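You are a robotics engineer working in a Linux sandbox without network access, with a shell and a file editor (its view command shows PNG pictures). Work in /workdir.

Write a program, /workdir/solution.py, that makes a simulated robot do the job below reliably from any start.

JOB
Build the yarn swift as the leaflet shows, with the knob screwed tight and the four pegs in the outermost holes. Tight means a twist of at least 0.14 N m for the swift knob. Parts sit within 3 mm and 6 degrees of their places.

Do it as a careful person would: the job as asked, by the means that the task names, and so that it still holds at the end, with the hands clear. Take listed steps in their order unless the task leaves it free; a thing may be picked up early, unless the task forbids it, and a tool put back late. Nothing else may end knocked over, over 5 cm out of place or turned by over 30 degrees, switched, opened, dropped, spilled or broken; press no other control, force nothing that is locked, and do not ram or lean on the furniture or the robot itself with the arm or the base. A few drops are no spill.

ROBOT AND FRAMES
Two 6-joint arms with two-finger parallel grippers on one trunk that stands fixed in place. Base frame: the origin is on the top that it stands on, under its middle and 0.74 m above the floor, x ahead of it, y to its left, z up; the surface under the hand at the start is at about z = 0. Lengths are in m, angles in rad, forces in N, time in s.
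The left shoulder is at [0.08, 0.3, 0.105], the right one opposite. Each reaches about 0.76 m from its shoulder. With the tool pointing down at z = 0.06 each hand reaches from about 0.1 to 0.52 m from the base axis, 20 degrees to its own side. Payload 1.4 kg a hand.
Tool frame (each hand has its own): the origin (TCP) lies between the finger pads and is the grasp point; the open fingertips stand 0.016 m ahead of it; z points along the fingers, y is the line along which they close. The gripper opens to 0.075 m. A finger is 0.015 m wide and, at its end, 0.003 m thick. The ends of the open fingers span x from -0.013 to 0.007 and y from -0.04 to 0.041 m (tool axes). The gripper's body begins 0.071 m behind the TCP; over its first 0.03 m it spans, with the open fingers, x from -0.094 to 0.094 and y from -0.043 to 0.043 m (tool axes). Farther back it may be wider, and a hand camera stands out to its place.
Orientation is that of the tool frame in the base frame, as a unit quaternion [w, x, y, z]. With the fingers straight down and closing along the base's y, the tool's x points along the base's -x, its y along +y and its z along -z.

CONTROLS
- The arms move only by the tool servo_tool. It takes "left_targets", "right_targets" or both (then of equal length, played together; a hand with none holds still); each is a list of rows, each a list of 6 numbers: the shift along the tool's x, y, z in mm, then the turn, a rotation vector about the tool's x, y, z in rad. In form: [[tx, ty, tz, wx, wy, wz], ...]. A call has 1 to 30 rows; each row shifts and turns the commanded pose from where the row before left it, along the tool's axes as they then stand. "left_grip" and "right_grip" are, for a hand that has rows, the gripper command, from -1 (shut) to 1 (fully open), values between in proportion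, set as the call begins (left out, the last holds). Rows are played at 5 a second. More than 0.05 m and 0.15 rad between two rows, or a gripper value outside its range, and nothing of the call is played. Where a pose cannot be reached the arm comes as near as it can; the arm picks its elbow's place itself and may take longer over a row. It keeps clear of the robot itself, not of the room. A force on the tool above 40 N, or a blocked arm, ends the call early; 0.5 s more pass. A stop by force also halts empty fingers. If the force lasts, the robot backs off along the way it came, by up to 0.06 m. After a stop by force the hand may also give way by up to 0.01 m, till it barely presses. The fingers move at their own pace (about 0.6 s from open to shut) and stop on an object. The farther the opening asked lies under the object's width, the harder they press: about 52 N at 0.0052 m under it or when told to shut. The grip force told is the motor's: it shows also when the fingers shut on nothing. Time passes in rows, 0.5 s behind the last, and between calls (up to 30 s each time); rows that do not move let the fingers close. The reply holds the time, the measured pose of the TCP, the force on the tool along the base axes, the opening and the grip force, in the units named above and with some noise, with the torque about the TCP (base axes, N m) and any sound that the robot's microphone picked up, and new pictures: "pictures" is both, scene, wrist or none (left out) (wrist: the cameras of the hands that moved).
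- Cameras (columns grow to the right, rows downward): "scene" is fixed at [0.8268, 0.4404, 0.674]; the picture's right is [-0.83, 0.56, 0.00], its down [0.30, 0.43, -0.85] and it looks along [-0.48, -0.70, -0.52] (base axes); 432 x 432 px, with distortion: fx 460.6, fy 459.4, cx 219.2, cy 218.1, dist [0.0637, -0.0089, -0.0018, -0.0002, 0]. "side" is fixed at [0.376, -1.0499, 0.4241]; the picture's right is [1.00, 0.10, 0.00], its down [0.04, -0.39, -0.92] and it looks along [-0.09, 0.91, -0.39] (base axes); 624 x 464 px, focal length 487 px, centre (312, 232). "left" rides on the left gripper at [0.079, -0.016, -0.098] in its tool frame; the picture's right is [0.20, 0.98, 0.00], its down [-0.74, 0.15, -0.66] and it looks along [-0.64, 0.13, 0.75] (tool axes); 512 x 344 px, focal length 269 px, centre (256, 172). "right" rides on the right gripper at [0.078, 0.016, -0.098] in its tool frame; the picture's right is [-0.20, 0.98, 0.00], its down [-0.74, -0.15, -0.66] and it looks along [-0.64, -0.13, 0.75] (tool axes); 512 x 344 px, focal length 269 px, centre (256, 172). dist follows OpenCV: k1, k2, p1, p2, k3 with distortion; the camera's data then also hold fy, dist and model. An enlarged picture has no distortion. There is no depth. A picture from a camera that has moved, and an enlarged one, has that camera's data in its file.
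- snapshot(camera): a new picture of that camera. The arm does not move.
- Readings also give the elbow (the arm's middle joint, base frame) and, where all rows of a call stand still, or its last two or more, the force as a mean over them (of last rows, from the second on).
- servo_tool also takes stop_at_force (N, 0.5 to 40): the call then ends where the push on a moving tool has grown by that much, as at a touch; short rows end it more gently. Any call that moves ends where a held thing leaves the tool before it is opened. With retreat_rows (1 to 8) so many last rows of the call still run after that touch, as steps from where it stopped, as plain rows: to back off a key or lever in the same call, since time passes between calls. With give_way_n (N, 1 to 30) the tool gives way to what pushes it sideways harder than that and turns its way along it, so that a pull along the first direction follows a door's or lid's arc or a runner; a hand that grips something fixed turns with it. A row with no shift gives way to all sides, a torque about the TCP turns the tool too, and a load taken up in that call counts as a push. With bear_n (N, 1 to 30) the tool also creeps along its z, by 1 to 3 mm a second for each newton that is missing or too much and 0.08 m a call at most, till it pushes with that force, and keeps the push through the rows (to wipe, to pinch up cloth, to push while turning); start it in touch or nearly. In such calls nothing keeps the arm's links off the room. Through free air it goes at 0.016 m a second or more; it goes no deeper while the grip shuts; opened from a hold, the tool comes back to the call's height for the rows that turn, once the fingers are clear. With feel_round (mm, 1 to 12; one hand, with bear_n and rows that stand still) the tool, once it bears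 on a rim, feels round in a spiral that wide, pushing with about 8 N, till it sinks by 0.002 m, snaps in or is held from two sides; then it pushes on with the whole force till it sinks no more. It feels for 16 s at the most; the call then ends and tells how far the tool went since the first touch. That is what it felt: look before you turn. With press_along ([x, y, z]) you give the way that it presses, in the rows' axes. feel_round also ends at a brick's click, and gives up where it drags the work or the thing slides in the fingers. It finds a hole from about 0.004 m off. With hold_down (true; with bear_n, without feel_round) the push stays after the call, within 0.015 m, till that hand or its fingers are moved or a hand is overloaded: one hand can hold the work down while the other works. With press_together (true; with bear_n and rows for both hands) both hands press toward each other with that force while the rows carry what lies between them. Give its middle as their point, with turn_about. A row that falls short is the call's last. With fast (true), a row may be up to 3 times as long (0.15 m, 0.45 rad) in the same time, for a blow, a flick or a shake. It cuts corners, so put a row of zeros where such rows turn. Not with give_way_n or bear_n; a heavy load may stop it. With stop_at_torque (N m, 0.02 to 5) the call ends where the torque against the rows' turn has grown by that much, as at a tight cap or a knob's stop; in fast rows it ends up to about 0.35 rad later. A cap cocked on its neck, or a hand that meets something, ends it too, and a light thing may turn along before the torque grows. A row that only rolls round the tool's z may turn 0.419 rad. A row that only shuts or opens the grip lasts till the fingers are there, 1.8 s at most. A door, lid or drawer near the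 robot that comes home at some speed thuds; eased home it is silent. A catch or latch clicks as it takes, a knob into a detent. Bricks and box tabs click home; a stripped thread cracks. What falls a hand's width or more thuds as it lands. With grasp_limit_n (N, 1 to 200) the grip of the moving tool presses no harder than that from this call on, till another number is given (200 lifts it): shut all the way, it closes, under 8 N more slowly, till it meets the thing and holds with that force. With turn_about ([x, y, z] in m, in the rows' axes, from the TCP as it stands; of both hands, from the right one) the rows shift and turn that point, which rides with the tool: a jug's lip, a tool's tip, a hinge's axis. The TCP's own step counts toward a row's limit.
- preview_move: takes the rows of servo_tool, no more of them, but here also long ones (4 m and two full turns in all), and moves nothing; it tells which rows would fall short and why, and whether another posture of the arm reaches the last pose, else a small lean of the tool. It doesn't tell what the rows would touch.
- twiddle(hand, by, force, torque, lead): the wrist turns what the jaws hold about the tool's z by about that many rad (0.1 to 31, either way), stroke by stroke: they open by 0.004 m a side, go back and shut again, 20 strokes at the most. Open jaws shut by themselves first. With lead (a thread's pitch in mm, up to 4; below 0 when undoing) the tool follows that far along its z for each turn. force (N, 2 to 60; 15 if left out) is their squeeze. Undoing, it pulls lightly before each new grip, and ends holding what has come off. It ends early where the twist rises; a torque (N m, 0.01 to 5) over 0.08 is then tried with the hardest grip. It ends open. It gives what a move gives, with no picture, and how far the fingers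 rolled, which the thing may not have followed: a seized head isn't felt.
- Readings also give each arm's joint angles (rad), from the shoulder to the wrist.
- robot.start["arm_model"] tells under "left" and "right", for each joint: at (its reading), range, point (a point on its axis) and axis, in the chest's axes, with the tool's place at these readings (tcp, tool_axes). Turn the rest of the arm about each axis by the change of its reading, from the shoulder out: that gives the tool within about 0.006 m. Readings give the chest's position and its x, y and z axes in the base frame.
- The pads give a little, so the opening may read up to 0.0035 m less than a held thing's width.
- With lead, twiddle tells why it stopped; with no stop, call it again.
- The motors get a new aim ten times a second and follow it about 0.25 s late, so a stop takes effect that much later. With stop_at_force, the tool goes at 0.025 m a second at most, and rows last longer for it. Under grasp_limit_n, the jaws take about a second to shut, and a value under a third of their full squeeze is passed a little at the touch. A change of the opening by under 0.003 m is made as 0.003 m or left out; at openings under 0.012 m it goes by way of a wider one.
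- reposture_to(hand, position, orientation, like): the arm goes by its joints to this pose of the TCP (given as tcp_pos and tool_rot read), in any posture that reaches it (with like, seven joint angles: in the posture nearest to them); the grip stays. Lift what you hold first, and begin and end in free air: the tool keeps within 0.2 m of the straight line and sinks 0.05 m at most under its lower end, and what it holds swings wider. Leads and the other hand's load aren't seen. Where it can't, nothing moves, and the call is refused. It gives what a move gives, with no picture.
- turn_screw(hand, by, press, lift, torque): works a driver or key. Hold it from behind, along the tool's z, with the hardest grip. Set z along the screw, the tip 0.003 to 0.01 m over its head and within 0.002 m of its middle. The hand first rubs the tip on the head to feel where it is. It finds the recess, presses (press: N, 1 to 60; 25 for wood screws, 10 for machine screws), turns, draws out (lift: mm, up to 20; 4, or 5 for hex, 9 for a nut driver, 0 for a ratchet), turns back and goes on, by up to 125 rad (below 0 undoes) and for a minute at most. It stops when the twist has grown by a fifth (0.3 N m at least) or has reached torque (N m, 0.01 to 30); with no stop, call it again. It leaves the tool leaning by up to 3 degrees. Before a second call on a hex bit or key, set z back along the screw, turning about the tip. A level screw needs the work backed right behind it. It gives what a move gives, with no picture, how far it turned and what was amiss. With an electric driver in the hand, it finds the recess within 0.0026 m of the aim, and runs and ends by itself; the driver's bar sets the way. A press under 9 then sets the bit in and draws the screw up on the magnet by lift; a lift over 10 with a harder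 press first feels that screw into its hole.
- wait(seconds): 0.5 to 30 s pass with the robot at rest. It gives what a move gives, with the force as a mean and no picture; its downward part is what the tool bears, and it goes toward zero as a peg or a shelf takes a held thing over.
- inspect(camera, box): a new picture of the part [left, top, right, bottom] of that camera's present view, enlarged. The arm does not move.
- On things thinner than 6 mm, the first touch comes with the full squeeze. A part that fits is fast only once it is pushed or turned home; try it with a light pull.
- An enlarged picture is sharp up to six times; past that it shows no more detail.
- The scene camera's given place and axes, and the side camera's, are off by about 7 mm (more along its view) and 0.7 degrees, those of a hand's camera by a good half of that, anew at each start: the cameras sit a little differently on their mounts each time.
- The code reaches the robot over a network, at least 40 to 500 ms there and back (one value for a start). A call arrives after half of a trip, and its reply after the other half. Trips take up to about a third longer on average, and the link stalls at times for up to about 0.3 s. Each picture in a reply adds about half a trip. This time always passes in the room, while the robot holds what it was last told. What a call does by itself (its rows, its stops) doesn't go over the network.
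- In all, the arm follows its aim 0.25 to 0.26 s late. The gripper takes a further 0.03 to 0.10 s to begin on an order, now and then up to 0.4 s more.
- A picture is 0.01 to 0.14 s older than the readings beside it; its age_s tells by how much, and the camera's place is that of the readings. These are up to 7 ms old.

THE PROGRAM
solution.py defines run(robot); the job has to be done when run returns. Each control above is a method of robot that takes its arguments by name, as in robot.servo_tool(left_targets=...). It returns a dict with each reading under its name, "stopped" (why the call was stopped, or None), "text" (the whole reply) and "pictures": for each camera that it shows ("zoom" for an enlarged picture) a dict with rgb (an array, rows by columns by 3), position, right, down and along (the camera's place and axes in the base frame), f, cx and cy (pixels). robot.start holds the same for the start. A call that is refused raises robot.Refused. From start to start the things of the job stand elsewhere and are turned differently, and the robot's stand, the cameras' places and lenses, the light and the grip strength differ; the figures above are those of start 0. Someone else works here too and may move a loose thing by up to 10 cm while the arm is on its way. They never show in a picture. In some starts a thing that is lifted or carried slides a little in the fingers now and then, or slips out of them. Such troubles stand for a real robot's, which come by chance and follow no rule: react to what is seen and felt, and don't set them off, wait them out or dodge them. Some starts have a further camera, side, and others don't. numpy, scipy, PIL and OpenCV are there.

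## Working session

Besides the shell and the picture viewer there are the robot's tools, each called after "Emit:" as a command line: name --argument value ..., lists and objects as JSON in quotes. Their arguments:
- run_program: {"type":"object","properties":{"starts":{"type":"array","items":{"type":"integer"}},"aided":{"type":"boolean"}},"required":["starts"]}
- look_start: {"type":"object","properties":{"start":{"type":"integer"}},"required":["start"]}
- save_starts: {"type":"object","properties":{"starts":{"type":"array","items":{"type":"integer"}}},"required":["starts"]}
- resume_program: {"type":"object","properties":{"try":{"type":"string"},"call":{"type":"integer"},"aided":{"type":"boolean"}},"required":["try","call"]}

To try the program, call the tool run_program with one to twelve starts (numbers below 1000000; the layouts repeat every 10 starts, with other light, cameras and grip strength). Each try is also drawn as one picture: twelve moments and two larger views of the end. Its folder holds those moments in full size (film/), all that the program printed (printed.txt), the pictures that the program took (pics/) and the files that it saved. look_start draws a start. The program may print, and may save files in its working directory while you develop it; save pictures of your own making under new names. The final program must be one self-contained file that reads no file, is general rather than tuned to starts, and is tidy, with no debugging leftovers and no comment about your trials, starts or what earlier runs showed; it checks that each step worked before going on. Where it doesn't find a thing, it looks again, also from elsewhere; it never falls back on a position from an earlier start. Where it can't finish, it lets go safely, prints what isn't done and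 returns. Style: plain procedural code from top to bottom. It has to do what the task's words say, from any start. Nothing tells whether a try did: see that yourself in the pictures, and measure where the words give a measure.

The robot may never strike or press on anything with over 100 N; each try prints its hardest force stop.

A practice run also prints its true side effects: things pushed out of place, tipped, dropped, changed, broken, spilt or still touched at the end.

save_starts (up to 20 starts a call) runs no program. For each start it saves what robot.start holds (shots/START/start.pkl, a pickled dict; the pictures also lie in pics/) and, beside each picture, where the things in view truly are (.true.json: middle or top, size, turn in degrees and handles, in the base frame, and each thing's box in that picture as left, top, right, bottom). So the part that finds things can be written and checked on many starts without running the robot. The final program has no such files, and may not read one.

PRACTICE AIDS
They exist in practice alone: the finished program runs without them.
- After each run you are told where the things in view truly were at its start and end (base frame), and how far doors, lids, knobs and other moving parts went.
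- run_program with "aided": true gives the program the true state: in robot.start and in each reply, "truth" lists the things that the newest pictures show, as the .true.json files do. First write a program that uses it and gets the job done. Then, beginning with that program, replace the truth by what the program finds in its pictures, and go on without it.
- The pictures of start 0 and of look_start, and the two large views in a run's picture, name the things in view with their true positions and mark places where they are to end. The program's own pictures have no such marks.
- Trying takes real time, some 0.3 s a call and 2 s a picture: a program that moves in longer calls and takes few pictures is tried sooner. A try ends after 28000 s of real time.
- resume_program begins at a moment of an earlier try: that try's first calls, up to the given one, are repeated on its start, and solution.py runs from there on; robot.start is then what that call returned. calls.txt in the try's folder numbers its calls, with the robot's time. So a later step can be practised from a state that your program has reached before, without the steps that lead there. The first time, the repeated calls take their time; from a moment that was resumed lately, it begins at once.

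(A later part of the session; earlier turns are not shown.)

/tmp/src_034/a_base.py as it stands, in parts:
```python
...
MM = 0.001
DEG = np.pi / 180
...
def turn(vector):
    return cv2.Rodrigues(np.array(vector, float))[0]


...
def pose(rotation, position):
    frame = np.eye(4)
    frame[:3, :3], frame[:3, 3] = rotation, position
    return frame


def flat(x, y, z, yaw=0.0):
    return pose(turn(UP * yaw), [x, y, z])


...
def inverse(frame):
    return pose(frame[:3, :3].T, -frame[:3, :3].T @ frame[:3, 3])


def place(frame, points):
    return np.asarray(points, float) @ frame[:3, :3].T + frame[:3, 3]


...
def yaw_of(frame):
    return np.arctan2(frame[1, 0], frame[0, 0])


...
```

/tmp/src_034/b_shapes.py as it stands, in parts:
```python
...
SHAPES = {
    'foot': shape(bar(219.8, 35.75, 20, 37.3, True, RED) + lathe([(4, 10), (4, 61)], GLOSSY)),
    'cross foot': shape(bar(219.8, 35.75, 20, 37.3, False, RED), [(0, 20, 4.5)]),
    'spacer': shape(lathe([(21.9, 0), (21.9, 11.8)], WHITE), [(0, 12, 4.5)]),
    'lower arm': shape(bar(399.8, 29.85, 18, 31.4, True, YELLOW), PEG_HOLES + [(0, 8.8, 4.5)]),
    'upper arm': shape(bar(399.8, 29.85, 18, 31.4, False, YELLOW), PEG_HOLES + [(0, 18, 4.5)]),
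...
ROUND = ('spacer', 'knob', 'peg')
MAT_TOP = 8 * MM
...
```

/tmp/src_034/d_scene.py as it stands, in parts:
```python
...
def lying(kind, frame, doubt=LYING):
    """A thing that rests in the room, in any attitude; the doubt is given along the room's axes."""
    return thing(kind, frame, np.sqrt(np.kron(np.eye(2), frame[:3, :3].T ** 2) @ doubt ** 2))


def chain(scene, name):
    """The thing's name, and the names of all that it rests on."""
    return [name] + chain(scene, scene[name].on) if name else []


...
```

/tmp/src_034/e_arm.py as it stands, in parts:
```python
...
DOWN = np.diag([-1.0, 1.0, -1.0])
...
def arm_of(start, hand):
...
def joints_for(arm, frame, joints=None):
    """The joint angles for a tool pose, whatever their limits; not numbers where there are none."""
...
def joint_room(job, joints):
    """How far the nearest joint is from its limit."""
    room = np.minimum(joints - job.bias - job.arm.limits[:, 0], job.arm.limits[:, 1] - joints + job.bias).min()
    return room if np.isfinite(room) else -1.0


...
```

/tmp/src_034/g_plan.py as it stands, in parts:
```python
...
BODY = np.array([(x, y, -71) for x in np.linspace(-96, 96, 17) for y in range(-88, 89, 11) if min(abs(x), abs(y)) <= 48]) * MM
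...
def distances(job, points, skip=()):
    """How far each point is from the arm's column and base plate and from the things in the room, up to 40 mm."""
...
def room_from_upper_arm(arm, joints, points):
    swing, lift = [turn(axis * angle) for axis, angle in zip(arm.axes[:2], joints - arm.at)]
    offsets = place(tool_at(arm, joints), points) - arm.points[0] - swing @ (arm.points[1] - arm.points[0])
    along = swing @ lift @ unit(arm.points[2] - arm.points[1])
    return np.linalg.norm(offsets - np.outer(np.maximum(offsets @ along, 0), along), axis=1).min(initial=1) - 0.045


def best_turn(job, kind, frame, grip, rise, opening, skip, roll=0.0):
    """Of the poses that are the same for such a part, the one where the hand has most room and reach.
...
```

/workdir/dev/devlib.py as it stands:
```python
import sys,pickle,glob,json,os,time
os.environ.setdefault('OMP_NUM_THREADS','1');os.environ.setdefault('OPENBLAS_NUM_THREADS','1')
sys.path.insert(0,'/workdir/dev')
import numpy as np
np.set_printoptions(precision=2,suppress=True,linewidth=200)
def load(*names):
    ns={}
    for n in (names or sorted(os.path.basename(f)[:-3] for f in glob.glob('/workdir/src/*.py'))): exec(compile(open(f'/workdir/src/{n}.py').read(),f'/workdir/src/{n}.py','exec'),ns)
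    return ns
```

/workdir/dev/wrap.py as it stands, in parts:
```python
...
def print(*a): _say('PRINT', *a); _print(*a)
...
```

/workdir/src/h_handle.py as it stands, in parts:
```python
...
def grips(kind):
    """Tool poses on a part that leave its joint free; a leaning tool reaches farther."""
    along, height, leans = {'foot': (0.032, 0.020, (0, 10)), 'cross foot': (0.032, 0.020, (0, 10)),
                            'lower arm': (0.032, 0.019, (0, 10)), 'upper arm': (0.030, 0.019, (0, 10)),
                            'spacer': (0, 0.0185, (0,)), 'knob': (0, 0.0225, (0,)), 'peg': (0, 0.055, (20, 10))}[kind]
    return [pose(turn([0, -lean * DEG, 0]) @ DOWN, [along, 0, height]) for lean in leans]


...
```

```bash
cd /workdir && python dev/sm.py 034 | cut -c1-600; cat dev/ov.py | head -60; grep -n "weigh foot\|weigh cross\|SURVEY\|PRINT" runs/034_start20/log.txt | head -50
```

```text
034_start17 S12s; foot#4; crossf#11 a2 d1 l7; spacer#28 d1 l7; lowera#43 a1 d1 l4; uppera#56 d1 l3; knob#67 a5 d1 r23; peg4#106 a3 d1 l3; peg3#120 d1 l2; peg2#130 a5 d1 l3; peg1#146 a1 d1 l2; S12s(0.1); <<PRINT the swift is built>>; Fmax 6.0 T [0.31, 0.28, 0.28, 0.44]
034_start18 S12s; foot#4; crossf#11 a4 d1 l9; spacer#32 d1 l5; lowera#45 a5 d1 l4; uppera#62 a5 d1 l4; knob#79 a1 d1 r23; peg4#114 a7 d1 l3; peg3#132 d1 l2; peg2#142 a6 d1 l3; peg1#159 a2 d2 l3; S11s(1.6); <<PRINT the swift is built>>; Fmax 9.0 T [0.33, 0.32, 0.3, 0.45]
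034_start19 S12s; foot#4; crossf#11 a5 d1 l7; spacer#31 a2 d1 l6; lowera#47 a4 d2 l5; uppera#65 d1 l3; knob#76 a1 d1 r22; peg4#110 a2 d1 l3; peg3#123 a2 d2 l2; peg2#136 a7 d1 l3; peg1#154 a1 d1 l2; S12s(-0.1); <<PRINT the swift is built>>; Fmax 7.0 T [0.33, 0.3, 0.34, 0.62]
034_start20 S12s; <<PRINT the foot is not where it was>>; S11s; <<PRINT the foot cannot be reached>>; S12s; <<PRINT the foot cannot be reached>>; S13s; <<PRINT the foot is not to be seen>>; S13s; <<PRINT the foot cannot be reached>>; S13s; <<PRINT the foot cannot be reached>>; S13s; <<PRINT the foot cannot be reached>>; S12s; <<PRINT the foot cannot be reached>>; <<PRINT not done: the cross foot is not on the swift; the spacer is not on the swift; the lower arm is not on th>>; Fmax 2.0 T []
034_start21 S12s; foot#4; crossf#11 a5 d1 l9; spacer#33 a3 d1 l6; lowera#50 a1 d1 l6; uppera#65 a2 d1 l6; knob#81 a1 d1 r15; peg4#108 a1 d1 l2; peg3#119 d1 l2; peg2#129 d1 l3; peg1#140 a4 d2 l3; S12s(1.7); <<PRINT the swift is built>>; Fmax 10.0 T [0.32, 0.27, 0.28, 0.43]
034_start22 S12s; foot#4; crossf#11 d1 l8; spacer#27 a2 d1 l5; lowera#42 d1 l5; uppera#55 a1 d1 l4; knob#68 d2 r20; peg4#100 a1 d1 l3; peg3#112 d1 l2; peg2#122 a2 d1 l3; peg1#135 a1 d1 l2; S10s(1.5); <<PRINT the swift is built>>; Fmax 9.0 T [0.3, 0.29, 0.29, 0.43]
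034_start23 S12s; foot#4; crossf#11 a1 d1 l10; spacer#30 d1 l6; lowera#44 a2 d1 l4; uppera#58 a4 d1 l2; knob#72 a2 d1 r20; peg4#105 a3 d2 l2; peg3#119 a1 d1 l1; peg2#129 a1 d1 l2; peg1#140 a3 d2 l3; S11s(0.3); <<PRINT the swift is built>>; Fmax 9.0 T [0.25, 0.26, 0.33, 0.47]
034_start24 S12s; foot#4; crossf#11 a3 d1 l10; spacer#32 a3 d1 l6; lowera#49 a1 d1 l4; uppera#62 a4 d1 l4; knob#78 a3 d1 r24; peg4#116 a2 d1 l3; peg3#129 a8 d2 l3; peg2#149 a2 d1 l3; peg1#162 a1 d1 l2; S11s(-0.5); <<PRINT the swift is built>>; Fmax 11.0 T [0.3, 0.34, 0.3, 0.42]
034_start25 S12s; foot#4; crossf#11 a2 d1 l7; spacer#28 d1 l6; lowera#42 a5 d1 l4; uppera#59 a1 d1 l6; knob#74 d1 r19; peg4#104 a3 d1 l3; peg3#118 a5 d1 l2; peg2#133 a4 d2; <<PRINT the lower arm is not where it was>>; peg2#141 a23 d24 l3; S11s(-0.7); peg4#198 a2 d1 l3; peg3#211 d1 l2; S10s(-0.6); <<PRINT the swift is built>>; Fmax 10.0 T [0.33, 0.32, 0.3, 0.47]
034_start26 S12s; <<PRINT the foot is not where it was>>; S12s; foot#5; crossf#12 a3 d1 l7; spacer#30 a4 d1 l7; lowera#49 a3 d1 l10; uppera#70 d1 l5; knob#83 a2 d1 r29; peg4#125 a2 d1 l3; peg3#138 a2 d2 l2; peg2#151 a2 d1 l3; peg1#164 a2 d1 l3; S11s(-0.0); <<PRINT the swift is built>>; Fmax 11.0 T [0.32, 0.3, 0.29, 0.41]
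034_start27 S12s; foot#4; crossf#11 a2 d1 l7; spacer#28 a1 d1 l6; lowera#43 a7 d1 l4; uppera#62 a2 d1 l3; knob#75 a1 d1 r24; peg4#111 d1 l3; peg3#122 d10 a7 l2; peg2#148 d1 l3; peg1#159 a5 d2 l3; S11s(0.5); <<PRINT the swift is built>>; Fmax 5.0 T [0.33, 0.3, 0.31, 0.41]
034_start28 S12s; foot#4; crossf#11 a1 d1 l10; spacer#30 a3 d1 l5; lowera#46 a2 d1 l4; uppera#60 a8 d1 l3; knob#79 a4 d2 r18; peg4#113 a1 d1 l3; peg3#125 d1 l2; peg2#135 a2 d1 l3; peg1#148 d1 l2; S11s(-0.3); <<PRINT the swift is built>>; Fmax 6.0 T [0.32, 0.33, 0.32, 0.38]
"""python dev/ov.py rundir out.png scale i j k ... : overlays of logged looks"""
import sys, pickle, numpy as np, cv2
sys.path.insert(0,'/workdir/dev')
from devlib import load
G=load(); globals().update(G)
def overlay(L, scale=2, crop=None):
    pic, sc = L['picture'], L['scene']
    im = cv2.resize(pic['rgb'], None, fx=scale, fy=scale, interpolation=cv2.INTER_CUBIC)[..., ::-1].copy()
    e = scene_edges(sc, pic, False)
    if len(e['name']):
        off, s = match_edges(pic, e, 3)
        met = ((np.abs(off) < 1.3) & (s > 0)).any(1)
        for p, m in zip(e['pixel'], met):
            cv2.circle(im, tuple(np.rint((p + .5) * scale - .5).astype(int).tolist()), 1, (0,255,0) if m else (0,0,255), -1)
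    if crop: im = im[int(crop[1]*scale):int(crop[3]*scale), int(crop[0]*scale):int(crop[2]*scale)].copy()
    return im
if __name__ == '__main__':
    st, LOG, calls = pickle.load(open(sys.argv[1] + '/log.pkl', 'rb'))
    scale = float(sys.argv[3]); ims = []; crop=None
    for a in sys.argv[4:]:
        if ',' in a: crop=[int(v) for v in a.split(',')]; continue
        im = overlay(LOG[int(a)], scale, crop); cv2.putText(im, f"#{a} {LOG[int(a)]['tag']}", (4, 14), 0, .45, (255,255,0), 1); ims.append(im)
    cols = max(1, min(len(ims), 1600 // ims[0].shape[1]))
    while len(ims) % cols: ims.append(np.zeros_like(ims[0]))
    cv2.imwrite(sys.argv[2], np.vstack([np.hstack(ims[i:i+cols]) for i in range(0, len(ims), cols)]))
1:SURVEY c 19 bias [  0. -14.  20.  22. -20.  37.]
6:      weigh foot as foot: 98% 2108 at [ 222. -348.    8.] 90.1
7:      weigh foot as cross foot: 72% 984 at [ 222. -348.    8.] 90.2
8:      weigh cross foot as cross foot: 98% 1660 at [ 250. -588.    8.] 180.0
9:      weigh cross foot as foot: 83% 1133 at [ 249. -588.    8.] 180.0
17:SURVEYED 12s [('board', None), ('lower arm', None), ('upper arm', None), ('foot', None), ('cross foot', None), ('rack', None), ('knob', None), ('spacer', None), ('peg 1', 'rack'), ('peg 2', 'rack'), ('peg 3', 'rack'), ('peg 4', 'rack')] askew 
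19:PRINT the foot is not where it was
20:SURVEY c 43 bias [ -0. -10.  15.  26. -21.  40.]
25:      weigh foot as foot: 82% 1162 at [ 249. -586.    8.] -179.9
26:      weigh foot as cross foot: 98% 1724 at [ 250. -586.    8.] -179.9
27:      weigh foot as foot: 95% 361 at [ 142. -317.    8.] -93.9
28:      weigh foot as cross foot: 95% 359 at [ 142. -316.    8.] -93.8
29:      weigh cross foot as cross foot: 98% 1724 at [ 250. -586.    8.] -179.9
30:      weigh cross foot as foot: 82% 1161 at [ 249. -586.    8.] -179.9
40:SURVEYED 11s [('board', None), ('lower arm', None), ('upper arm', None), ('foot', None), ('cross foot', None), ('rack', None), ('knob', None), ('spacer', None), ('peg 1', 'rack'), ('peg 2', 'rack'), ('peg 3', 'rack'), ('peg 4', 'rack')] askew 
41:PRINT the foot cannot be reached
42:SURVEY c 63 bias [ -0. -16.  16.  28. -20.  40.]
47:      weigh foot as foot: 83% 1337 at [ 249. -587.    8.] -179.8
48:      weigh foot as cross foot: 98% 1933 at [ 249. -587.    8.] -179.8
49:      weigh foot as foot: 92% 342 at [ 142. -318.    8.] -93.8
50:      weigh foot as cross foot: 91% 327 at [ 142. -316.    8.] -93.9
51:      weigh cross foot as cross foot: 98% 1933 at [ 249. -587.    8.] -179.8
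52:      weigh cross foot as foot: 83% 1337 at [ 249. -587.    8.] -179.8
60:SURVEYED 12s [('board', None), ('lower arm', None), ('upper arm', None), ('foot', None), ('cross foot', None), ('rack', None), ('knob', None), ('spacer', None), ('peg 1', 'rack'), ('peg 2', 'rack'), ('peg 3', 'rack'), ('peg 4', 'rack')] askew 
61:PRINT the foot cannot be reached
62:SURVEY c 83 bias [ -0.  -7.  13.  23. -23.  42.]
67:      weigh foot as foot: 82% 1141 at [ 250. -586.    8.] -179.8
68:      weigh foot as cross foot: 98% 1729 at [ 251. -586.    8.] -179.8
69:      weigh foot as foot: 94% 319 at [ 142. -317.    8.] -93.6
70:      weigh foot as cross foot: 94% 334 at [ 143. -316.    8.] -93.6
71:      weigh cross foot as cross foot: 98% 1729 at [ 251. -586.    8.] -179.8
72:      weigh cross foot as foot: 82% 1141 at [ 250. -586.    8.] -179.8
82:SURVEYED 13s [('board', None), ('lower arm', None), ('upper arm', None), ('cross foot', None), ('rack', None), ('knob', None), ('spacer', None), ('peg 1', 'rack'), ('peg 2', 'rack'), ('peg 3', 'rack'), ('peg 4', 'rack')] askew 
83:PRINT the foot is not to be seen
84:SURVEY c 103 bias [  0. -10.  11.  30. -21.  38.]
89:      weigh foot as foot: 82% 1165 at [ 250. -587.    8.] -179.9
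90:      weigh foot as cross foot: 97% 1754 at [ 250. -587.    8.] -179.9
91:      weigh foot as foot: 88% 332 at [ 142. -318.    8.] -93.6
92:      weigh foot as cross foot: 87% 322 at [ 142. -317.    8.] -93.6
93:      weigh cross foot as cross foot: 97% 1754 at [ 250. -587.    8.] -179.9
94:      weigh cross foot as foot: 82% 1165 at [ 250. -587.    8.] -179.9
104:SURVEYED 13s [('board', None), ('lower arm', None), ('upper arm', None), ('foot', None), ('cross foot', None), ('rack', None), ('knob', None), ('spacer', None), ('peg 1', 'rack'), ('peg 2', 'rack'), ('peg 3', 'rack'), ('peg 4', 'rack')] askew 
105:PRINT the foot cannot be reached
106:SURVEY c 123 bias [  0.  -6.  10.  28. -19.  43.]
111:      weigh foot as foot: 83% 1236 at [ 250. -587.    8.] -180.0
112:      weigh foot as cross foot: 98% 1816 at [ 250. -587.    8.] -180.0
113:      weigh foot as foot: 91% 337 at [ 142. -318.    8.] -93.8
114:      weigh foot as cross foot: 91% 328 at [ 142. -317.    8.] -93.9
115:      weigh cross foot as cross foot: 98% 1814 at [ 250. -587.    8.] -180.0
116:      weigh cross foot as foot: 83% 1236 at [ 250. -587.    8.] -180.0
```

```bash
cd /workdir && cat > dev/t30.py <<'EOF'
import sys, pickle; sys.path.insert(0,'/workdir/dev')
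from ov import *
S=pickle.load(open(sys.argv[1]+'/surv.pkl','rb'))
s=S[int(sys.argv[2])]
ims=[v.picture['rgb'][...,::-1] for v in s['views']]
while len(ims)%4: ims.append(np.zeros_like(ims[0]))
im=np.vstack([np.hstack(ims[i:i+4]) for i in range(0,len(ims),4)])
cv2.imwrite('/tmp/o.png',cv2.resize(im,None,fx=0.75,fy=0.75,interpolation=cv2.INTER_AREA))
EOF
python dev/t30.py runs/034_start20 1; ls runs/034_start20 runs/034_start20/film
```

```text
runs/034_start20:
calls.txt
film
film.png
log.pkl
log.txt
moves.pkl
pics
printed.txt
solution.py
surv.pkl

runs/034_start20/film:
00_0s.png
01_24s.png
02_61s.png
03_78s.png
04_100s.png
05_134s.png
06_183s.png
07_225s.png
08_263s.png
09_312s.png
10_393s.png
11_440s.png
```

View /tmp/o.png

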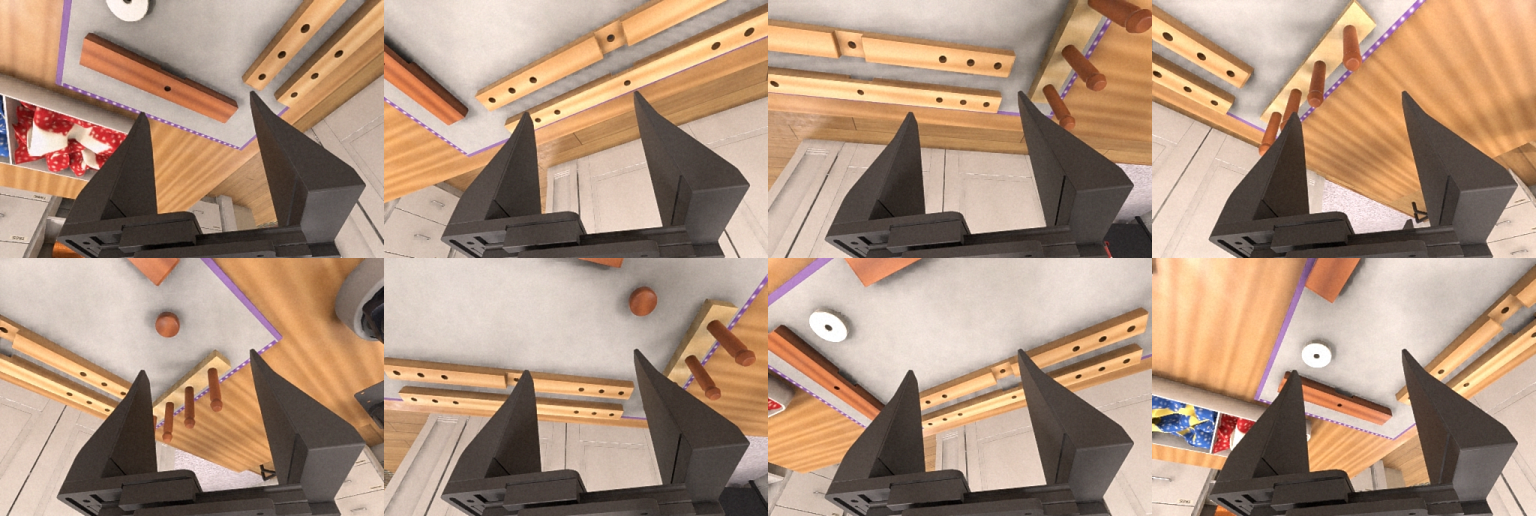

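```bash
cd /workdir && cat > dev/t31.py <<'EOF'
import sys, pickle; sys.path.insert(0,'/workdir/dev')
from ov import *
np.set_printoptions(precision=2,suppress=True,linewidth=200)
st, LOG, calls = pickle.load(open('runs/034_start17/log.pkl','rb')); arm=arm_of(st,'right')
L=LOG[0]
job=SimpleNamespace(arm=arm,scene=L['scene'],**L['extra'])
job.bias=job.usual_bias
print(arm.base, arm.points, arm.limits.T)
for lean in (5,0,-5,-10,-15,-20):
  for r in (0.12,0.15,0.18):
    T=pose(np.eye(3), arm.base) @ flat(0,0,0.168,0) @ pose(turn([0,-lean*DEG,0])@DOWN,[r,0,0])
    j=joints_for(arm,T); C=T@job.scene['camera'].pose
    ray=C[:3,:3]@np.array([0,-165/269,1]); p=C[:3,3]-ray*(C[2,3]-0.028)/ray[2]
    print(lean,r,j,round(joint_room(job,j),2),'cam r',round(C[0,3]-arm.base[0],3),round(C[2,3],3),'sees from',round(p[0]-arm.base[0],3),'room',round(room_from_upper_arm(arm,j,np.vstack([BODY,job.scene['camera'].pose[:3,3]])),3))
print('low')
job.scene={n:job.scene[n] for n in ('hand','camera','finger -','finger +','board')}
for r in (0.07,0.08,0.09,0.1,0.11,0.12,0.13,0.14,0.15):
  s=''
  for lean in (0,10,20,30,40):
    g=pose(turn([0,-lean*DEG,0])@DOWN,[0,0,0.0225])
    m,roll,fr=best_turn(job,'knob',flat(arm.base[0]+r,arm.base[1],MAT_TOP),g,30*MM,52*MM,['board'])
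    s+=f' | {lean}: {m:5.2f} roll {roll:5.2f} yaw {yaw_of(fr)/DEG:4.0f}'
  for lean in (-10,-20,-30):
    g=pose(turn([0,-lean*DEG,0])@DOWN,[0,0,0.0225])
    m,roll,fr=best_turn(job,'knob',flat(arm.base[0]+r,arm.base[1],MAT_TOP),g,30*MM,52*MM,['board'])
    s+=f' | {lean}: {m:5.2f} roll {roll:5.2f} yaw {yaw_of(fr)/DEG:4.0f}'
  print(r,s)
EOF
python dev/t31.py
```

```text
[ 0.06 -0.3   0.  ] [[ 0.06 -0.3   0.06]
 [ 0.08 -0.3   0.1 ]
 [ 0.19 -0.3   0.34]
 [ 0.45 -0.3   0.36]
 [ 0.48 -0.3   0.29]
 [ 0.44 -0.3   0.25]] [[-2.58 -1.54  0.03 -1.54  0.03 -2.06]
 [ 3.02  2.06  3.05  1.54  3.11  2.06]]
5 0.12 [ 0.   -0.47  2.    1.53  1.57  0.  ] 0.04 cam r 0.03 0.26 sees from 0.089 room 0.01
5 0.15 [ 0.   -0.36  1.93  1.48  1.57  0.  ] 0.08 cam r 0.06 0.26 sees from 0.119 room 0.025
5 0.18 [ 0.   -0.25  1.86  1.44  1.57  0.  ] 0.12 cam r 0.09 0.26 sees from 0.149 room 0.042
0 0.12 [ 0.   -0.39  1.97  1.57  1.57  0.  ] -0.01 cam r 0.039 0.267 sees from 0.077 room 0.01
0 0.15 [ 0.   -0.28  1.89  1.53  1.57  0.  ] 0.03 cam r 0.069 0.267 sees from 0.107 room 0.025
0 0.18 [ 0.   -0.17  1.81  1.5   1.57  0.  ] 0.06 cam r 0.099 0.267 sees from 0.137 room 0.041
-5 0.12 [ 0.   -0.32  1.94  1.61  1.57  0.  ] -0.05 cam r 0.048 0.274 sees from 0.066 room 0.01
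-5 0.15 [ 0.   -0.21  1.86  1.58  1.57  0.  ] -0.02 cam r 0.078 0.274 sees from 0.096 room 0.024
-5 0.18 [ 0.   -0.09  1.76  1.56  1.57  0.  ] 0.0 cam r 0.108 0.274 sees from 0.126 room 0.039
-10 0.12 [ 0.   -0.25  1.91  1.65  1.57  0.  ] -0.09 cam r 0.057 0.28 sees from 0.054 room 0.009
-10 0.15 [ 0.   -0.13  1.82  1.63  1.57  0.  ] -0.06 cam r 0.087 0.28 sees from 0.084 room 0.022
-10 0.18 [ 0.   -0.02  1.72  1.62  1.57  0.  ] -0.05 cam r 0.117 0.28 sees from 0.114 room 0.036
-15 0.12 [ 0.   -0.18  1.89  1.69  1.57  0.  ] -0.12 cam r 0.067 0.285 sees from 0.041 room 0.008
-15 0.15 [ 0.   -0.06  1.79  1.67  1.57  0.  ] -0.11 cam r 0.097 0.285 sees from 0.071 room 0.02
-15 0.18 [0.   0.05 1.68 1.67 1.57 0.  ] -0.11 cam r 0.127 0.285 sees from 0.101 room 0.033
-20 0.12 [ 0.   -0.11  1.87  1.72  1.57  0.  ] -0.16 cam r 0.077 0.289 sees from 0.028 room 0.006
-20 0.15 [0.   0.01 1.77 1.72 1.57 0.  ] -0.16 cam r 0.107 0.289 sees from 0.058 room 0.018
-20 0.18 [0.   0.12 1.65 1.73 1.57 0.  ] -0.16 cam r 0.137 0.289 sees from 0.088 room 0.029
low
0.07  | 0: -2.85 roll -0.00 yaw    0 | 10: -3.79 roll  0.65 yaw  -45 | 20: -3.88 roll  1.80 yaw  -90 | 30: -4.14 roll -2.00 yaw   75 | 40: -9.00 roll  0.00 yaw    0 | -10: -2.12 roll  0.00 yaw    0 | -20: -1.23 roll  0.00 yaw    0 | -30: -0.65 roll  0.00 yaw    0
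0.08  | 0: -2.85 roll  0.00 yaw    0 | 10: -3.17 roll  1.39 yaw  -90 | 20: -3.17 roll -2.03 yaw  105 | 30: -3.80 roll  1.92 yaw  -75 | 40: -5.28 roll  1.94 yaw  -45 | -10: -1.92 roll  0.00 yaw    0 | -20: -1.21 roll  0.00 yaw    0 | -30: -0.20 roll  0.00 yaw    0
0.09  | 0: -2.85 roll  0.00 yaw    0 | 10: -2.75 roll  1.67 yaw -105 | 20: -2.46 roll -2.01 yaw  105 | 30: -3.80 roll  1.85 yaw  -75 | 40: -5.01 roll -2.01 yaw   60 | -10: -1.71 roll  0.00 yaw    0 | -20: -0.82 roll  0.00 yaw    0 | -30:  0.31 roll  0.00 yaw    0
0.1  | 0: -2.85 roll  0.00 yaw    0 | 10: -2.33 roll  1.96 yaw -120 | 20: -2.46 roll -2.00 yaw  105 | 30: -3.20 roll -2.05 yaw   90 | 40: -5.28 roll  1.91 yaw  -60 | -10: -1.71 roll  0.00 yaw    0 | -20: -0.41 roll  0.00 yaw    0 | -30:  0.40 roll  0.00 yaw    0
0.11  | 0: -2.85 roll  0.00 yaw    0 | 10: -2.33 roll -1.98 yaw  120 | 20: -2.46 roll -1.99 yaw  105 | 30: -2.66 roll -2.01 yaw   90 | 40: -3.74 roll -2.07 yaw   75 | -10: -1.50 roll  0.00 yaw    0 | -20: -0.41 roll  0.00 yaw    0 | -30:  1.00 roll  0.00 yaw    0
0.12  | 0: -2.30 roll  0.58 yaw  -45 | 10: -2.12 roll -1.99 yaw  120 | 20: -2.05 roll -1.97 yaw  105 | 30: -2.48 roll -1.98 yaw   90 | 40: -3.16 roll -2.01 yaw   75 | -10: -1.29 roll  0.00 yaw    0 | -20:  0.01 roll  0.00 yaw    0 | -30:  1.00 roll  0.00 yaw    0
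0.13  | 0: -1.59 roll  0.59 yaw  -45 | 10: -1.80 roll  1.46 yaw  -90 | 20: -1.64 roll  1.96 yaw -105 | 30: -1.78 roll  1.95 yaw  -90 | 40: -2.23 roll  1.96 yaw  -75 | -10: -1.11 roll -0.50 yaw   45 | -20:  0.41 roll  0.00 yaw    0 | -30:  1.00 roll  0.00 yaw    0
0.14  | 0: -0.78 roll -0.61 yaw   45 | 10: -0.80 roll  1.47 yaw  -90 | 20: -0.80 roll  1.69 yaw  -90 | 30: -0.78 roll  1.93 yaw  -90 | 40: -1.28 roll  1.91 yaw  -75 | -10: -0.22 roll  0.00 yaw    0 | -20:  1.00 roll  0.00 yaw    0 | -30:  1.00 roll  0.00 yaw    0
0.15  | 0:  0.20 roll  1.28 yaw  -90 | 10:  0.20 roll  1.47 yaw  -90 | 20:  0.20 roll  1.68 yaw  -90 | 30:  0.22 roll  1.90 yaw  -90 | 40: -0.31 roll  1.87 yaw  -75 | -10:  0.78 roll  0.00 yaw    0 | -20:  1.00 roll  0.00 yaw    0 | -30:  1.00 roll  0.00 yaw    0
```

View /workdir/runs/034_start20/film/11_440s.png

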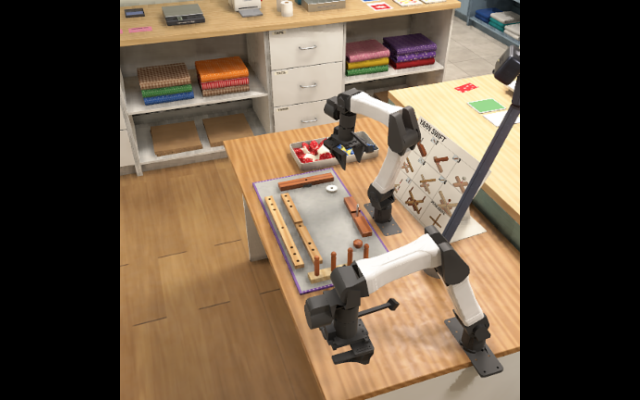

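```bash
cd /workdir && cat > dev/t32.py <<'EOF'
import sys, pickle, collections; sys.path.insert(0,'/workdir/dev')
from ov import *
np.set_printoptions(precision=3,suppress=True,linewidth=200)
rng=np.random.default_rng(1)
def mkjob(run):
    st, LOG, calls = pickle.load(open(f'runs/{run}/log.pkl','rb')); arm=arm_of(st,'right')
    L=LOG[0]
    job=SimpleNamespace(arm=arm,scene={n:copy(i) for n,i in L['scene'].items()},**L['extra']); job.bias=job.usual_bias
    return job
def displaced(job,name):
    while True:
        r=rng.uniform(0.03,0.1); a=rng.uniform(0,2*np.pi); yaw=rng.uniform(-20,20)*DEG
        p=job.scene[name].pose
        fr=flat(p[0,3]+r*np.cos(a),p[1,3]+r*np.sin(a),p[2,3],yaw_of(p)+yaw)
        pts=place(fr,SHAPES[job.scene[name].kind]['point'])
        loc=place(inverse(job.scene['board'].pose),pts)
        if (np.abs(loc[:,:2])>SHAPES['board']['size'][:2]/2+0.005).any(): continue
        if distances(job,pts,['board',name]+[n for n in job.scene if name in chain(job.scene,n)]).min()<0.004: continue
        return fr
if __name__=='__main__':
  for run in ('034_start19','034_start17'):
    job=mkjob(run)
    for name in ('foot','cross foot','spacer','lower arm','upper arm','knob'):
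        base=job.scene[name]; res=[]
        for k in range(40):
            fr=displaced(job,name)
            job.scene[name]=lying(base.kind,fr)
            w=SHAPES[base.kind]['size'][1]
            usual=max(best_turn(job,base.kind,fr,g,30*MM,w+20*MM,['board',name])[0] for g in grips(base.kind))
            best=(usual,)
            if usual<0.2:
                h=grips(base.kind)[0][2,3]
                opts=[(min(best_turn(job,base.kind,fr,pose(turn([0,-l*DEG,0])@DOWN,[al,0,h]),30*MM,w+20*MM,['board',name])[0],0.7)-abs(l)*0.002-al,al,l) for al in ((0,) if base.kind in ROUND else (0.032,0.06,0.09)) for l in (0,-10,-20,-30,10,20)]
                best=max(opts)
                print(run,name,fr[:2,3],round(yaw_of(fr)/DEG),'usual %.2f'%usual,'best',np.array(best))
            res.append(usual)
            job.scene[name]=base
        print(run,name,'usual<-0.1:',np.mean(np.array(res)<-0.1))
EOF
timeout 550 python dev/t32.py
```

```text
034_start19 foot [ 0.152 -0.305] -88 usual -3.10 best [  0.55   0.09 -30.  ]
034_start19 foot [ 0.176 -0.347] -71 usual -0.64 best [0.64 0.06 0.  ]
034_start19 foot [ 0.193 -0.358] -92 usual 0.05 best [  0.648   0.032 -10.   ]
034_start19 foot [ 0.16  -0.357] -80 usual -1.45 best [  0.62   0.06 -10.  ]
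034_start19 foot [ 0.144 -0.309] -86 usual -3.10 best [  0.55   0.09 -30.  ]
034_start19 foot [ 0.174 -0.367] -102 usual -1.51 best [  0.62   0.06 -10.  ]
034_start19 foot [ 0.173 -0.334] -95 usual -3.10 best [0.61 0.09 0.  ]
034_start19 foot [ 0.192 -0.325] -101 usual -1.35 best [  0.59   0.09 -10.  ]
034_start19 foot [ 0.185 -0.321] -72 usual -1.18 best [0.64 0.06 0.  ]
034_start19 foot [ 0.169 -0.353] -109 usual -2.75 best [  0.59   0.09 -10.  ]
034_start19 foot [ 0.149 -0.323] -102 usual -3.10 best [  0.48   0.09 -30.  ]
034_start19 foot usual<-0.1: 0.25
034_start19 cross foot [ 0.332 -0.56 ] 164 usual -0.07 best [0.64 0.06 0.  ]
034_start19 cross foot [ 0.327 -0.56 ] 167 usual -0.22 best [0.64 0.06 0.  ]
034_start19 cross foot [ 0.302 -0.573] -174 usual 0.01 best [0.64 0.06 0.  ]
034_start19 cross foot usual<-0.1: 0.025
034_start19 spacer usual<-0.1: 0.0
034_start19 lower arm [ 0.381 -0.319] 91 usual -0.58 best [ -0.585   0.032 -10.   ]
034_start19 lower arm usual<-0.1: 0.025
034_start19 upper arm [ 0.401 -0.388] 87 usual 0.17 best [0.44 0.09 0.  ]
034_start19 upper arm usual<-0.1: 0.0
034_start19 knob [ 0.138 -0.215] 100 usual -2.85 best [  0.64   0.   -30.  ]
034_start19 knob [ 0.142 -0.258] 85 usual -2.85 best [  0.339   0.    -30.   ]
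034_start19 knob [ 0.235 -0.153] 98 usual -0.02 best [ 0.68  0.   10.  ]
034_start19 knob [ 0.193 -0.131] 88 usual -0.03 best [ 0.68  0.   10.  ]
034_start19 knob [ 0.16  -0.208] 71 usual -1.09 best [  0.66   0.   -20.  ]
034_start19 knob [ 0.212 -0.145] 81 usual 0.08 best [ 0.68  0.   10.  ]
034_start19 knob [ 0.145 -0.206] 77 usual -1.66 best [  0.64   0.   -30.  ]
034_start19 knob [ 0.262 -0.143] 86 usual 0.08 best [ 0.68  0.   10.  ]
034_start19 knob [ 0.27  -0.153] 85 usual -0.02 best [ 0.68  0.   10.  ]
034_start19 knob [ 0.188 -0.239] 99 usual -0.65 best [  0.64   0.   -30.  ]
034_start19 knob [ 0.169 -0.117] 95 usual 0.12 best [ 0.68  0.   10.  ]
034_start19 knob [ 0.17  -0.122] 74 usual 0.03 best [ 0.68  0.   10.  ]
034_start19 knob [ 0.165 -0.212] 91 usual -1.19 best [  0.66   0.   -20.  ]
034_start19 knob [ 0.146 -0.205] 85 usual -2.03 best [  0.64   0.   -30.  ]
034_start19 knob [ 0.141 -0.207] 99 usual -2.45 best [  0.64   0.   -30.  ]
034_start19 knob [ 0.203 -0.131] 83 usual 0.10 best [ 0.68  0.   10.  ]
034_start19 knob [ 0.144 -0.228] 103 usual -2.85 best [  0.64   0.   -30.  ]
034_start19 knob [ 0.153 -0.095] 99 usual 0.10 best [ 0.68  0.   10.  ]
034_start19 knob [ 0.138 -0.197] 76 usual -1.94 best [  0.64   0.   -30.  ]
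034_start19 knob [ 0.141 -0.217] 84 usual -2.85 best [  0.64   0.   -30.  ]
034_start19 knob [ 0.229 -0.165] 73 usual 0.19 best [ 0.68  0.   10.  ]
034_start19 knob [ 0.128 -0.185] 84 usual -1.49 best [  0.66   0.   -20.  ]
034_start19 knob [ 0.172 -0.139] 108 usual 0.04 best [ 0.68  0.   10.  ]
034_start19 knob usual<-0.1: 0.3
034_start17 foot [ 0.169 -0.305] -81 usual -3.10 best [  0.59   0.09 -10.  ]
034_start17 foot [ 0.192 -0.31 ] -92 usual -1.56 best [  0.59   0.09 -10.  ]
034_start17 foot [ 0.194 -0.325] -77 usual -0.66 best [0.64 0.06 0.  ]
034_start17 foot [ 0.168 -0.317] -97 usual -3.10 best [  0.57   0.09 -20.  ]
034_start17 foot [ 0.162 -0.296] -107 usual -3.10 best [  0.59   0.09 -10.  ]
034_start17 foot [ 0.185 -0.333] -73 usual -0.38 best [  0.648   0.032 -10.   ]
034_start17 foot [ 0.186 -0.297] -70 usual -2.01 best [  0.62   0.06 -10.  ]
034_start17 foot [ 0.164 -0.319] -106 usual -3.10 best [  0.58   0.06 -30.  ]
034_start17 foot [ 0.172 -0.296] -101 usual -3.10 best [0.61 0.09 0.  ]
034_start17 foot usual<-0.1: 0.225
034_start17 cross foot usual<-0.1: 0.0
034_start17 spacer [ 0.131 -0.386] 90 usual -3.25 best [  0.539   0.    -30.   ]
034_start17 spacer [ 0.151 -0.385] 83 usual -2.43 best [  0.539   0.    -30.   ]
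034_start17 spacer [ 0.139 -0.4  ] 95 usual -1.96 best [  0.64   0.   -30.  ]
034_start17 spacer [ 0.175 -0.37 ] 104 usual -1.12 best [ -0.14   0.   -30.  ]
034_start17 spacer [ 0.17  -0.383] 99 usual -0.86 best [  0.192   0.    -20.   ]
034_start17 spacer [ 0.178 -0.376] 75 usual -0.74 best [  0.079   0.    -20.   ]
034_start17 spacer usual<-0.1: 0.15
034_start17 lower arm [ 0.381 -0.347] 91 usual -0.50 best [-0.217  0.06  20.   ]
034_start17 lower arm usual<-0.1: 0.025
034_start17 upper arm [ 0.402 -0.345] 89 usual 0.18 best [0.246 0.06  0.   ]
034_start17 upper arm [ 0.398 -0.336] 88 usual -0.11 best [-0.039  0.09   0.   ]
034_start17 upper arm [ 0.394 -0.309] 90 usual -0.40 best [-0.557  0.032 20.   ]
034_start17 upper arm [ 0.402 -0.254] 88 usual 0.19 best [0.247 0.09  0.   ]
034_start17 upper arm usual<-0.1: 0.05
034_start17 knob [ 0.212 -0.097] 85 usual 0.11 best [ 0.68  0.   10.  ]
034_start17 knob [ 0.185 -0.082] 75 usual 0.09 best [ 0.68  0.   10.  ]
034_start17 knob [ 0.205 -0.08 ] 98 usual 0.10 best [ 0.68  0.   10.  ]
034_start17 knob [ 0.148 -0.19 ] 109 usual -0.72 best [  0.66   0.   -20.  ]
034_start17 knob [ 0.209 -0.089] 110 usual 0.05 best [ 0.68  0.   10.  ]
034_start17 knob [ 0.153 -0.068] 75 usual 0.19 best [ 0.68  0.   10.  ]
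034_start17 knob [ 0.174 -0.085] 87 usual 0.08 best [ 0.68  0.   10.  ]
034_start17 knob [ 0.125 -0.189] 76 usual -1.58 best [  0.64   0.   -30.  ]
034_start17 knob [ 0.159 -0.187] 105 usual 0.20 best [  0.68   0.   -10.  ]
034_start17 knob [ 0.269 -0.114] 71 usual 0.03 best [ 0.68  0.   10.  ]
034_start17 knob [ 0.167 -0.084] 100 usual 0.06 best [ 0.68  0.   10.  ]
034_start17 knob [ 0.191 -0.094] 95 usual 0.05 best [ 0.68  0.   10.  ]
034_start17 knob [ 0.244 -0.113] 106 usual 0.08 best [ 0.68  0.   10.  ]
034_start17 knob [ 0.255 -0.105] 88 usual -0.02 best [ 0.68  0.   10.  ]
034_start17 knob [ 0.249 -0.067] 94 usual -0.04 best [ 0.295  0.    20.   ]
034_start17 knob usual<-0.1: 0.05
```

```bash
cd /workdir && grep -l "is not where it was" runs/*/log.txt | head -40; cat > dev/t33.py <<'EOF'
import sys, pickle, glob, numpy as np
sys.path.insert(0,'/workdir/dev')
from ov import *
seen=set()
for d in sorted(glob.glob('runs/0[123]*_start*')):
    try:
        if 'is not where it was' not in open(d+'/log.txt').read(): continue
        st,LOG,calls=pickle.load(open(d+'/log.pkl','rb'))
    except Exception as e: continue
    last={}
    for i,(n,k,r) in enumerate(calls):
        for t in r.get('truth') or []:
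            nm=t['name']; p=np.array(t.get('middle',t.get('top',[0,0,0])))
            if 'peg' in nm: continue
            if nm in last and np.linalg.norm((p-last[nm][0])[:2])>0.02 and abs(p[2]-last[nm][0][2])<0.001 and np.linalg.norm(np.array(r['right_tcp_pos'])[:2]-p[:2])>0.045 and r['right_width']>0.04:
                key=(d.split('start')[1],nm)
                if key not in seen: print(d,i,nm,last[nm][0],p,round(np.linalg.norm(p-last[nm][0]),3),last[nm][1],t.get('turn'), r['clock'])
                seen.add(key)
            last[nm]=(p,t.get('turn'))
EOF
timeout 500 python dev/t33.py
```

```text
runs/014_start0/log.txt
runs/016_start0/log.txt
runs/017_start0/log.txt
runs/027_start0/log.txt
runs/027_start2/log.txt
runs/028_start0/log.txt
runs/028_start2/log.txt
runs/029_start2/log.txt
runs/030_start1/log.txt
runs/030_start12/log.txt
runs/030_start14/log.txt
runs/030_start9/log.txt
runs/032_start14/log.txt
runs/034_start20/log.txt
runs/034_start25/log.txt
runs/034_start26/log.txt
```

```bash
cd /workdir && python - <<'EOF'
import pickle
st,LOG,calls=pickle.load(open('runs/034_start20/log.pkl','rb'))
print(st['truth'][:3])
for i in (0,1,2,3,4,5,20,21,22,23,24): print(i,calls[i][0],calls[i][2]['clock'],[ (t.get('name'),t.get('middle'),t.get('turn')) for t in calls[i][2].get('truth',[]) if 'foot' in t.get('name')])
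EOF
cat dev/tr.py
```

```text
[{'name': 'swift foot', 'centre': [0.233, -0.35, 0.038], 'size': [0.22, 0.036, 0.06], 'yaw': 90.0, 'tilt': 0, 'foot_top_z': [0.008, 0.069]}, {'name': 'cross foot', 'centre': [0.258, -0.59, 0.018], 'size': [0.22, 0.036, 0.02], 'yaw': -180.0, 'tilt': 180, 'foot_top_z': [0.008, 0.028]}, {'name': 'nylon spacer', 'centre': [0.178, -0.515, 0.014], 'size': [0.044, 0.042, 0.012], 'yaw': -90.0, 'tilt': 0, 'foot_top_z': [0.008, 0.02]}]
0 servo_tool 2.9 [('swift foot', None, None), ('cross foot', None, None)]
1 servo_tool 4.1 [('swift foot', None, None), ('cross foot', None, None)]
2 reposture_to 4.9 [('swift foot', None, None), ('cross foot', None, None)]
3 servo_tool 10.3 [('swift foot', None, None), ('cross foot', None, None)]
4 servo_tool 11.1 [('swift foot', None, None), ('cross foot', None, None)]
5 servo_tool 14.7 [('swift foot', None, None), ('cross foot', None, None)]
20 reposture_to 56.5 [('swift foot', None, None), ('cross foot', None, None)]
21 servo_tool 60.3 [('swift foot', None, None), ('cross foot', None, None)]
22 servo_tool 61.1 [('swift foot', None, None), ('cross foot', None, None)]
23 servo_tool 62.6 [('swift foot', None, None), ('cross foot', None, None)]
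24 servo_tool 66.2 [('swift foot', None, None), ('cross foot', None, None)]
"""python dev/tr.py run name i j ... : the truth of a thing at logged looks"""
import sys,pickle
st, LOG, calls = pickle.load(open('/workdir/runs/'+sys.argv[1]+'/log.pkl','rb'))
for a in sys.argv[3:]:
    T=calls[int(a[1:])-1][2].get('truth') if a[0]=='c' else LOG[int(a)]['truth']
    print(a,[(t['name'],t['centre'],t['yaw'],t['tilt']) for t in T or [] if any(n in t['name'] for n in sys.argv[2].split(','))])
```

```bash
cd /workdir && sed -i "s/t.get('middle',t.get('top',\[0,0,0\]))/t['centre']/; s/t.get('turn')/t.get('yaw')/g" dev/t33.py && timeout 500 python dev/t33.py
```

```text
runs/014_start0 0 swift arm [ 0.36 -0.34  0.02] [ 0.43 -0.34  0.02] 0.063 90.0 90.0 5.1
runs/016_start0 35 cross foot [ 0.26 -0.59  0.02] [ 0.34 -0.61  0.02] 0.087 180.0 -178.0 74.0
runs/027_start2 1 swift arm [ 0.43 -0.28  0.02] [ 0.36 -0.28  0.02] 0.063 90.0 90.0 5.8
runs/030_start1 0 swift arm [ 0.36 -0.34  0.02] [ 0.43 -0.34  0.02] 0.063 90.0 90.0 2.5
runs/030_start12 1 swift arm [ 0.43 -0.28  0.02] [ 0.36 -0.28  0.02] 0.063 90.0 90.0 7.6
runs/030_start12 5 cross wall [ 0.21 -0.07 -0.22] [ 0.18 -0.07 -0.22] 0.032 90.0 90.0 16.6
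runs/030_start14 1 swift arm [ 0.43 -0.28  0.02] [ 0.36 -0.28  0.02] 0.063 90.0 90.0 7.5
runs/030_start14 5 cross wall [ 0.21 -0.07 -0.22] [ 0.18 -0.07 -0.22] 0.032 90.0 90.0 16.4
runs/030_start9 0 swift arm [ 0.36 -0.34  0.02] [ 0.43 -0.34  0.02] 0.063 90.0 90.0 2.4
runs/030_start9 80 nylon spacer [ 0.18 -0.52  0.01] [ 0.21 -0.61  0.01] 0.099 -90.0 -93.0 173.9
runs/032_start14 45 cross foot [ 0.26 -0.54  0.02] [ 0.32 -0.59  0.02] 0.077 -180.0 -178.0 108.5
runs/034_start20 0 swift arm [ 0.36 -0.34  0.02] [ 0.43 -0.34  0.02] 0.063 90.0 90.0 2.9
runs/034_start20 21 swift foot [ 0.23 -0.35  0.04] [ 0.15 -0.32  0.04] 0.088 90.0 86.0 60.3
runs/034_start25 3 swift arm [ 0.43 -0.28  0.02] [ 0.36 -0.28  0.02] 0.063 90.0 90.0 11.0
runs/034_start26 0 swift arm [ 0.36 -0.34  0.02] [ 0.43 -0.34  0.02] 0.063 90.0 90.0 2.8
runs/034_start26 21 swift foot [ 0.23 -0.35  0.04] [ 0.28 -0.41  0.04] 0.077 90.0 90.0 61.1
```

```bash
cd /workdir && grep -n "^#1[34][0-9] \|^#15[0-9] " runs/034_start25/log.txt | cut -c1-170 | sed -n 4,30p; python dev/tr.py 034_start25 "swift foot,swift arm" 137 138 139 140; cat dev/restore.py; cat dev/exp21.py
```

```text
163:#133 c423 carry_to<set_peg<build [peg 2] w14.7 F[2. 1. 2.] [-4.33  5.5  32.68  0.02  0.18  0.72]  
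164:#134 c425 push_in<set_peg<build [peg 2] w14.7 F[-1.  2.  2.] [ 1.37  1.99 21.63  0.98 -0.55 -0.37]  {'peg 2': (33, 0.54)}
165:#135 c427 aim_at<dip_into<push_in [peg 2] w14.7 F[-1.  0.  2.] [ 1.6  -0.45 15.74 -1.05  1.   -0.33]  
166:#136 c429 aim_at<dip_into<push_in [peg 2] w14.7 F[2. 0. 2.] [-1.46  1.69 18.82  0.97 -0.36  1.21]  
167:#137 c431 aim_at<dip_into<push_in [peg 2] w14.7 F[-1.  2.  2.] [ 0.2   0.   17.31  0.48 -0.01 -0.24]  
168:#138 c433 dip_into<push_in<set_peg [peg 2] w14.7 F[-1.  0.  2.] [ 1.85 -0.86 14.4  -0.74  2.02 -1.65]  {'upper arm': (16, 0.36)}
169:#139 c435 dip_into<push_in<set_peg [peg 2] w14.7 F[-1.  1.  1.] [ 4.68 -0.33  8.26 -2.63  3.42 -3.57]  {'upper arm': (11, 0.46)}
170:#140 c437 aim_at<dip_into<push_in [peg 2] w14.7 F[2. 2. 1.] [ 0.62  2.73 17.81  0.36  0.6  -1.32]  {'lower arm': (338, 0.21), 'upper arm': (16, 0.56), 'foot': (526, 0
172:#141 c440 carry_to<set_peg<put_back [peg 2] w14.7 F[-3. -3.  0.] [ 0.52 -5.7  26.73 -0.82  0.24 -0.66]  
173:#142 c442 push_in<set_peg<put_back [peg 2] w14.7 F[-1. -2.  0.] [ 1.09 -2.06 19.28 -0.37  0.14 -0.03]  
174:#143 c444 aim_at<dip_into<push_in [peg 2] w14.7 F[-2. -1.  1.] [ 0.33  0.23 18.86  0.08  0.3   0.15]  
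175:#144 c446 dip_into<push_in<set_peg [peg 2] w14.7 F[-1. -3.  2.] [-0.21  1.25 14.49  0.02  0.66  0.34]  
176:#145 c448 dip_into<push_in<set_peg [peg 2] w14.7 F[-2. -2.  2.] [-0.38  1.01 14.26 -0.06  0.7   0.39]  
177:#146 c450 aim_at<dip_into<push_in [peg 2] w14.7 F[3. 4. 0.] [-0.87 -0.58 14.17 -0.52  0.82  1.9 ]  
178:#147 c452 aim_at<dip_into<push_in [peg 2] w14.7 F[ 2.  1. -1.] [-0.48  0.58 14.24 -0.1   0.49  0.94]  
179:#148 c454 aim_at<dip_into<push_in [peg 2] w14.7 F[ 1.  2. -1.] [ 0.9   0.02 16.86 -0.16  0.03  1.26]  
180:#149 c456 dip_into<push_in<set_peg [peg 2] w14.7 F[ 0. -0.  1.] [ 1.01 -0.6  16.71 -0.38  0.04  1.74]  
181:#150 c458 dip_into<push_in<set_peg [peg 2] w14.7 F[-1. -1.  2.] [ 0.86 -0.78 16.41 -0.41  0.01  1.76]  
182:#151 c460 dip_into<push_in<set_peg [peg 2] w14.7 F[-0. -1.  2.] [ 0.64 -0.43 16.15 -0.45  0.04  1.77]  
183:#152 c462 dip_into<push_in<set_peg [peg 2] w14.7 F[-0. -1.  2.] [ 0.62 -0.56 15.84 -0.52  0.14  1.77]  
184:#153 c464 aim_at<dip_into<push_in [peg 2] w14.7 F[2. 3. 0.] [ 0.09 -0.2  15.96 -0.04  0.09  0.59]  
185:#154 c466 aim_at<dip_into<push_in [peg 2] w14.7 F[2. 2. 0.] [ 0.11 -0.11 16.21 -0.01  0.04  0.56]  
186:#155 c468 aim_at<dip_into<push_in [peg 2] w14.7 F[3. 3. 0.] [ 0.17 -0.03 16.41  0.02  0.06  0.57]  
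187:#156 c470 dip_into<push_in<set_peg [peg 2] w14.7 F[0. 0. 2.] [ 0.15  0.11 16.33  0.06  0.05  0.51]  
188:#157 c472 dip_into<push_in<set_peg [peg 2] w14.7 F[0. 1. 1.] [ 0.19  0.32 16.09  0.11 -0.03  0.52]  
189:#158 c474 aim_at<dip_into<push_in [peg 2] w14.7 F[3. 4. 1.] [ 1.42  2.42 17.36  0.68 -0.06 -0.51]  
190:#159 c476 aim_at<dip_into<push_in [peg 2] w14.7 F[ 4.  4. -1.] [ 1.26  2.09 19.69  0.86 -0.26 -0.56]  
137 [('swift foot', [0.23, -0.308, 0.038], 133.0, 0), ('swift arm', [0.23, -0.308, 0.049], 133.0, 0), ('swift arm', [0.23, -0.308, 0.049], 43.0, 180)]
138 [('swift foot', [0.23, -0.308, 0.038], 133.0, 0), ('swift arm', [0.23, -0.308, 0.049], 133.0, 1), ('swift arm', [0.23, -0.308, 0.049], 43.0, 179)]
139 [('swift foot', [0.23, -0.308, 0.038], 133.0, 0), ('swift arm', [0.23, -0.308, 0.05], 134.0, 3), ('swift arm', [0.23, -0.308, 0.05], 44.0, 177)]
140 [('swift foot', [0.23, -0.308, 0.038], 133.0, 0), ('swift arm', [0.23, -0.308, 0.049], 132.0, 0), ('swift arm', [0.23, -0.308, 0.049], 42.0, 180)]

def restore(robot, folder, call):
    import pickle
    start, LOG, calls = pickle.load(open('/workdir/runs/' + folder + '/log.pkl', 'rb'))
    L = [L for L in LOG if L['call'] == call][-1]
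    job = SimpleNamespace(robot=robot, hand='right', arm=arm_of(start, 'right'), scene=L['scene'], bias=L['bias'], sag=L['sag'], held=L['held'], command=L['command'], joints=L['joints'], play=PLAY)
    for k, v in L.get('extra', {}).items(): setattr(job, k, v)
    note(job, robot.start)
    return job

def run(robot):
    job = begin(robot, *find_board(robot))
    survey(job)
    for k in range(24):
        name = ['peg 1', 'peg 2', 'peg 3', 'peg 4', 'knob', 'spacer'][k % 6]
        if name not in job.scene:
            continue
        try:
            pick(job, name, where(job.scene, name))
            follow(job, rise_from(job, job.joints + job.bias, 0.15))
            look(job, name)
            put_back(job)
        except Setback as setback:
            print(k, name, setback)
            free_hand(job)
            survey(job)
```

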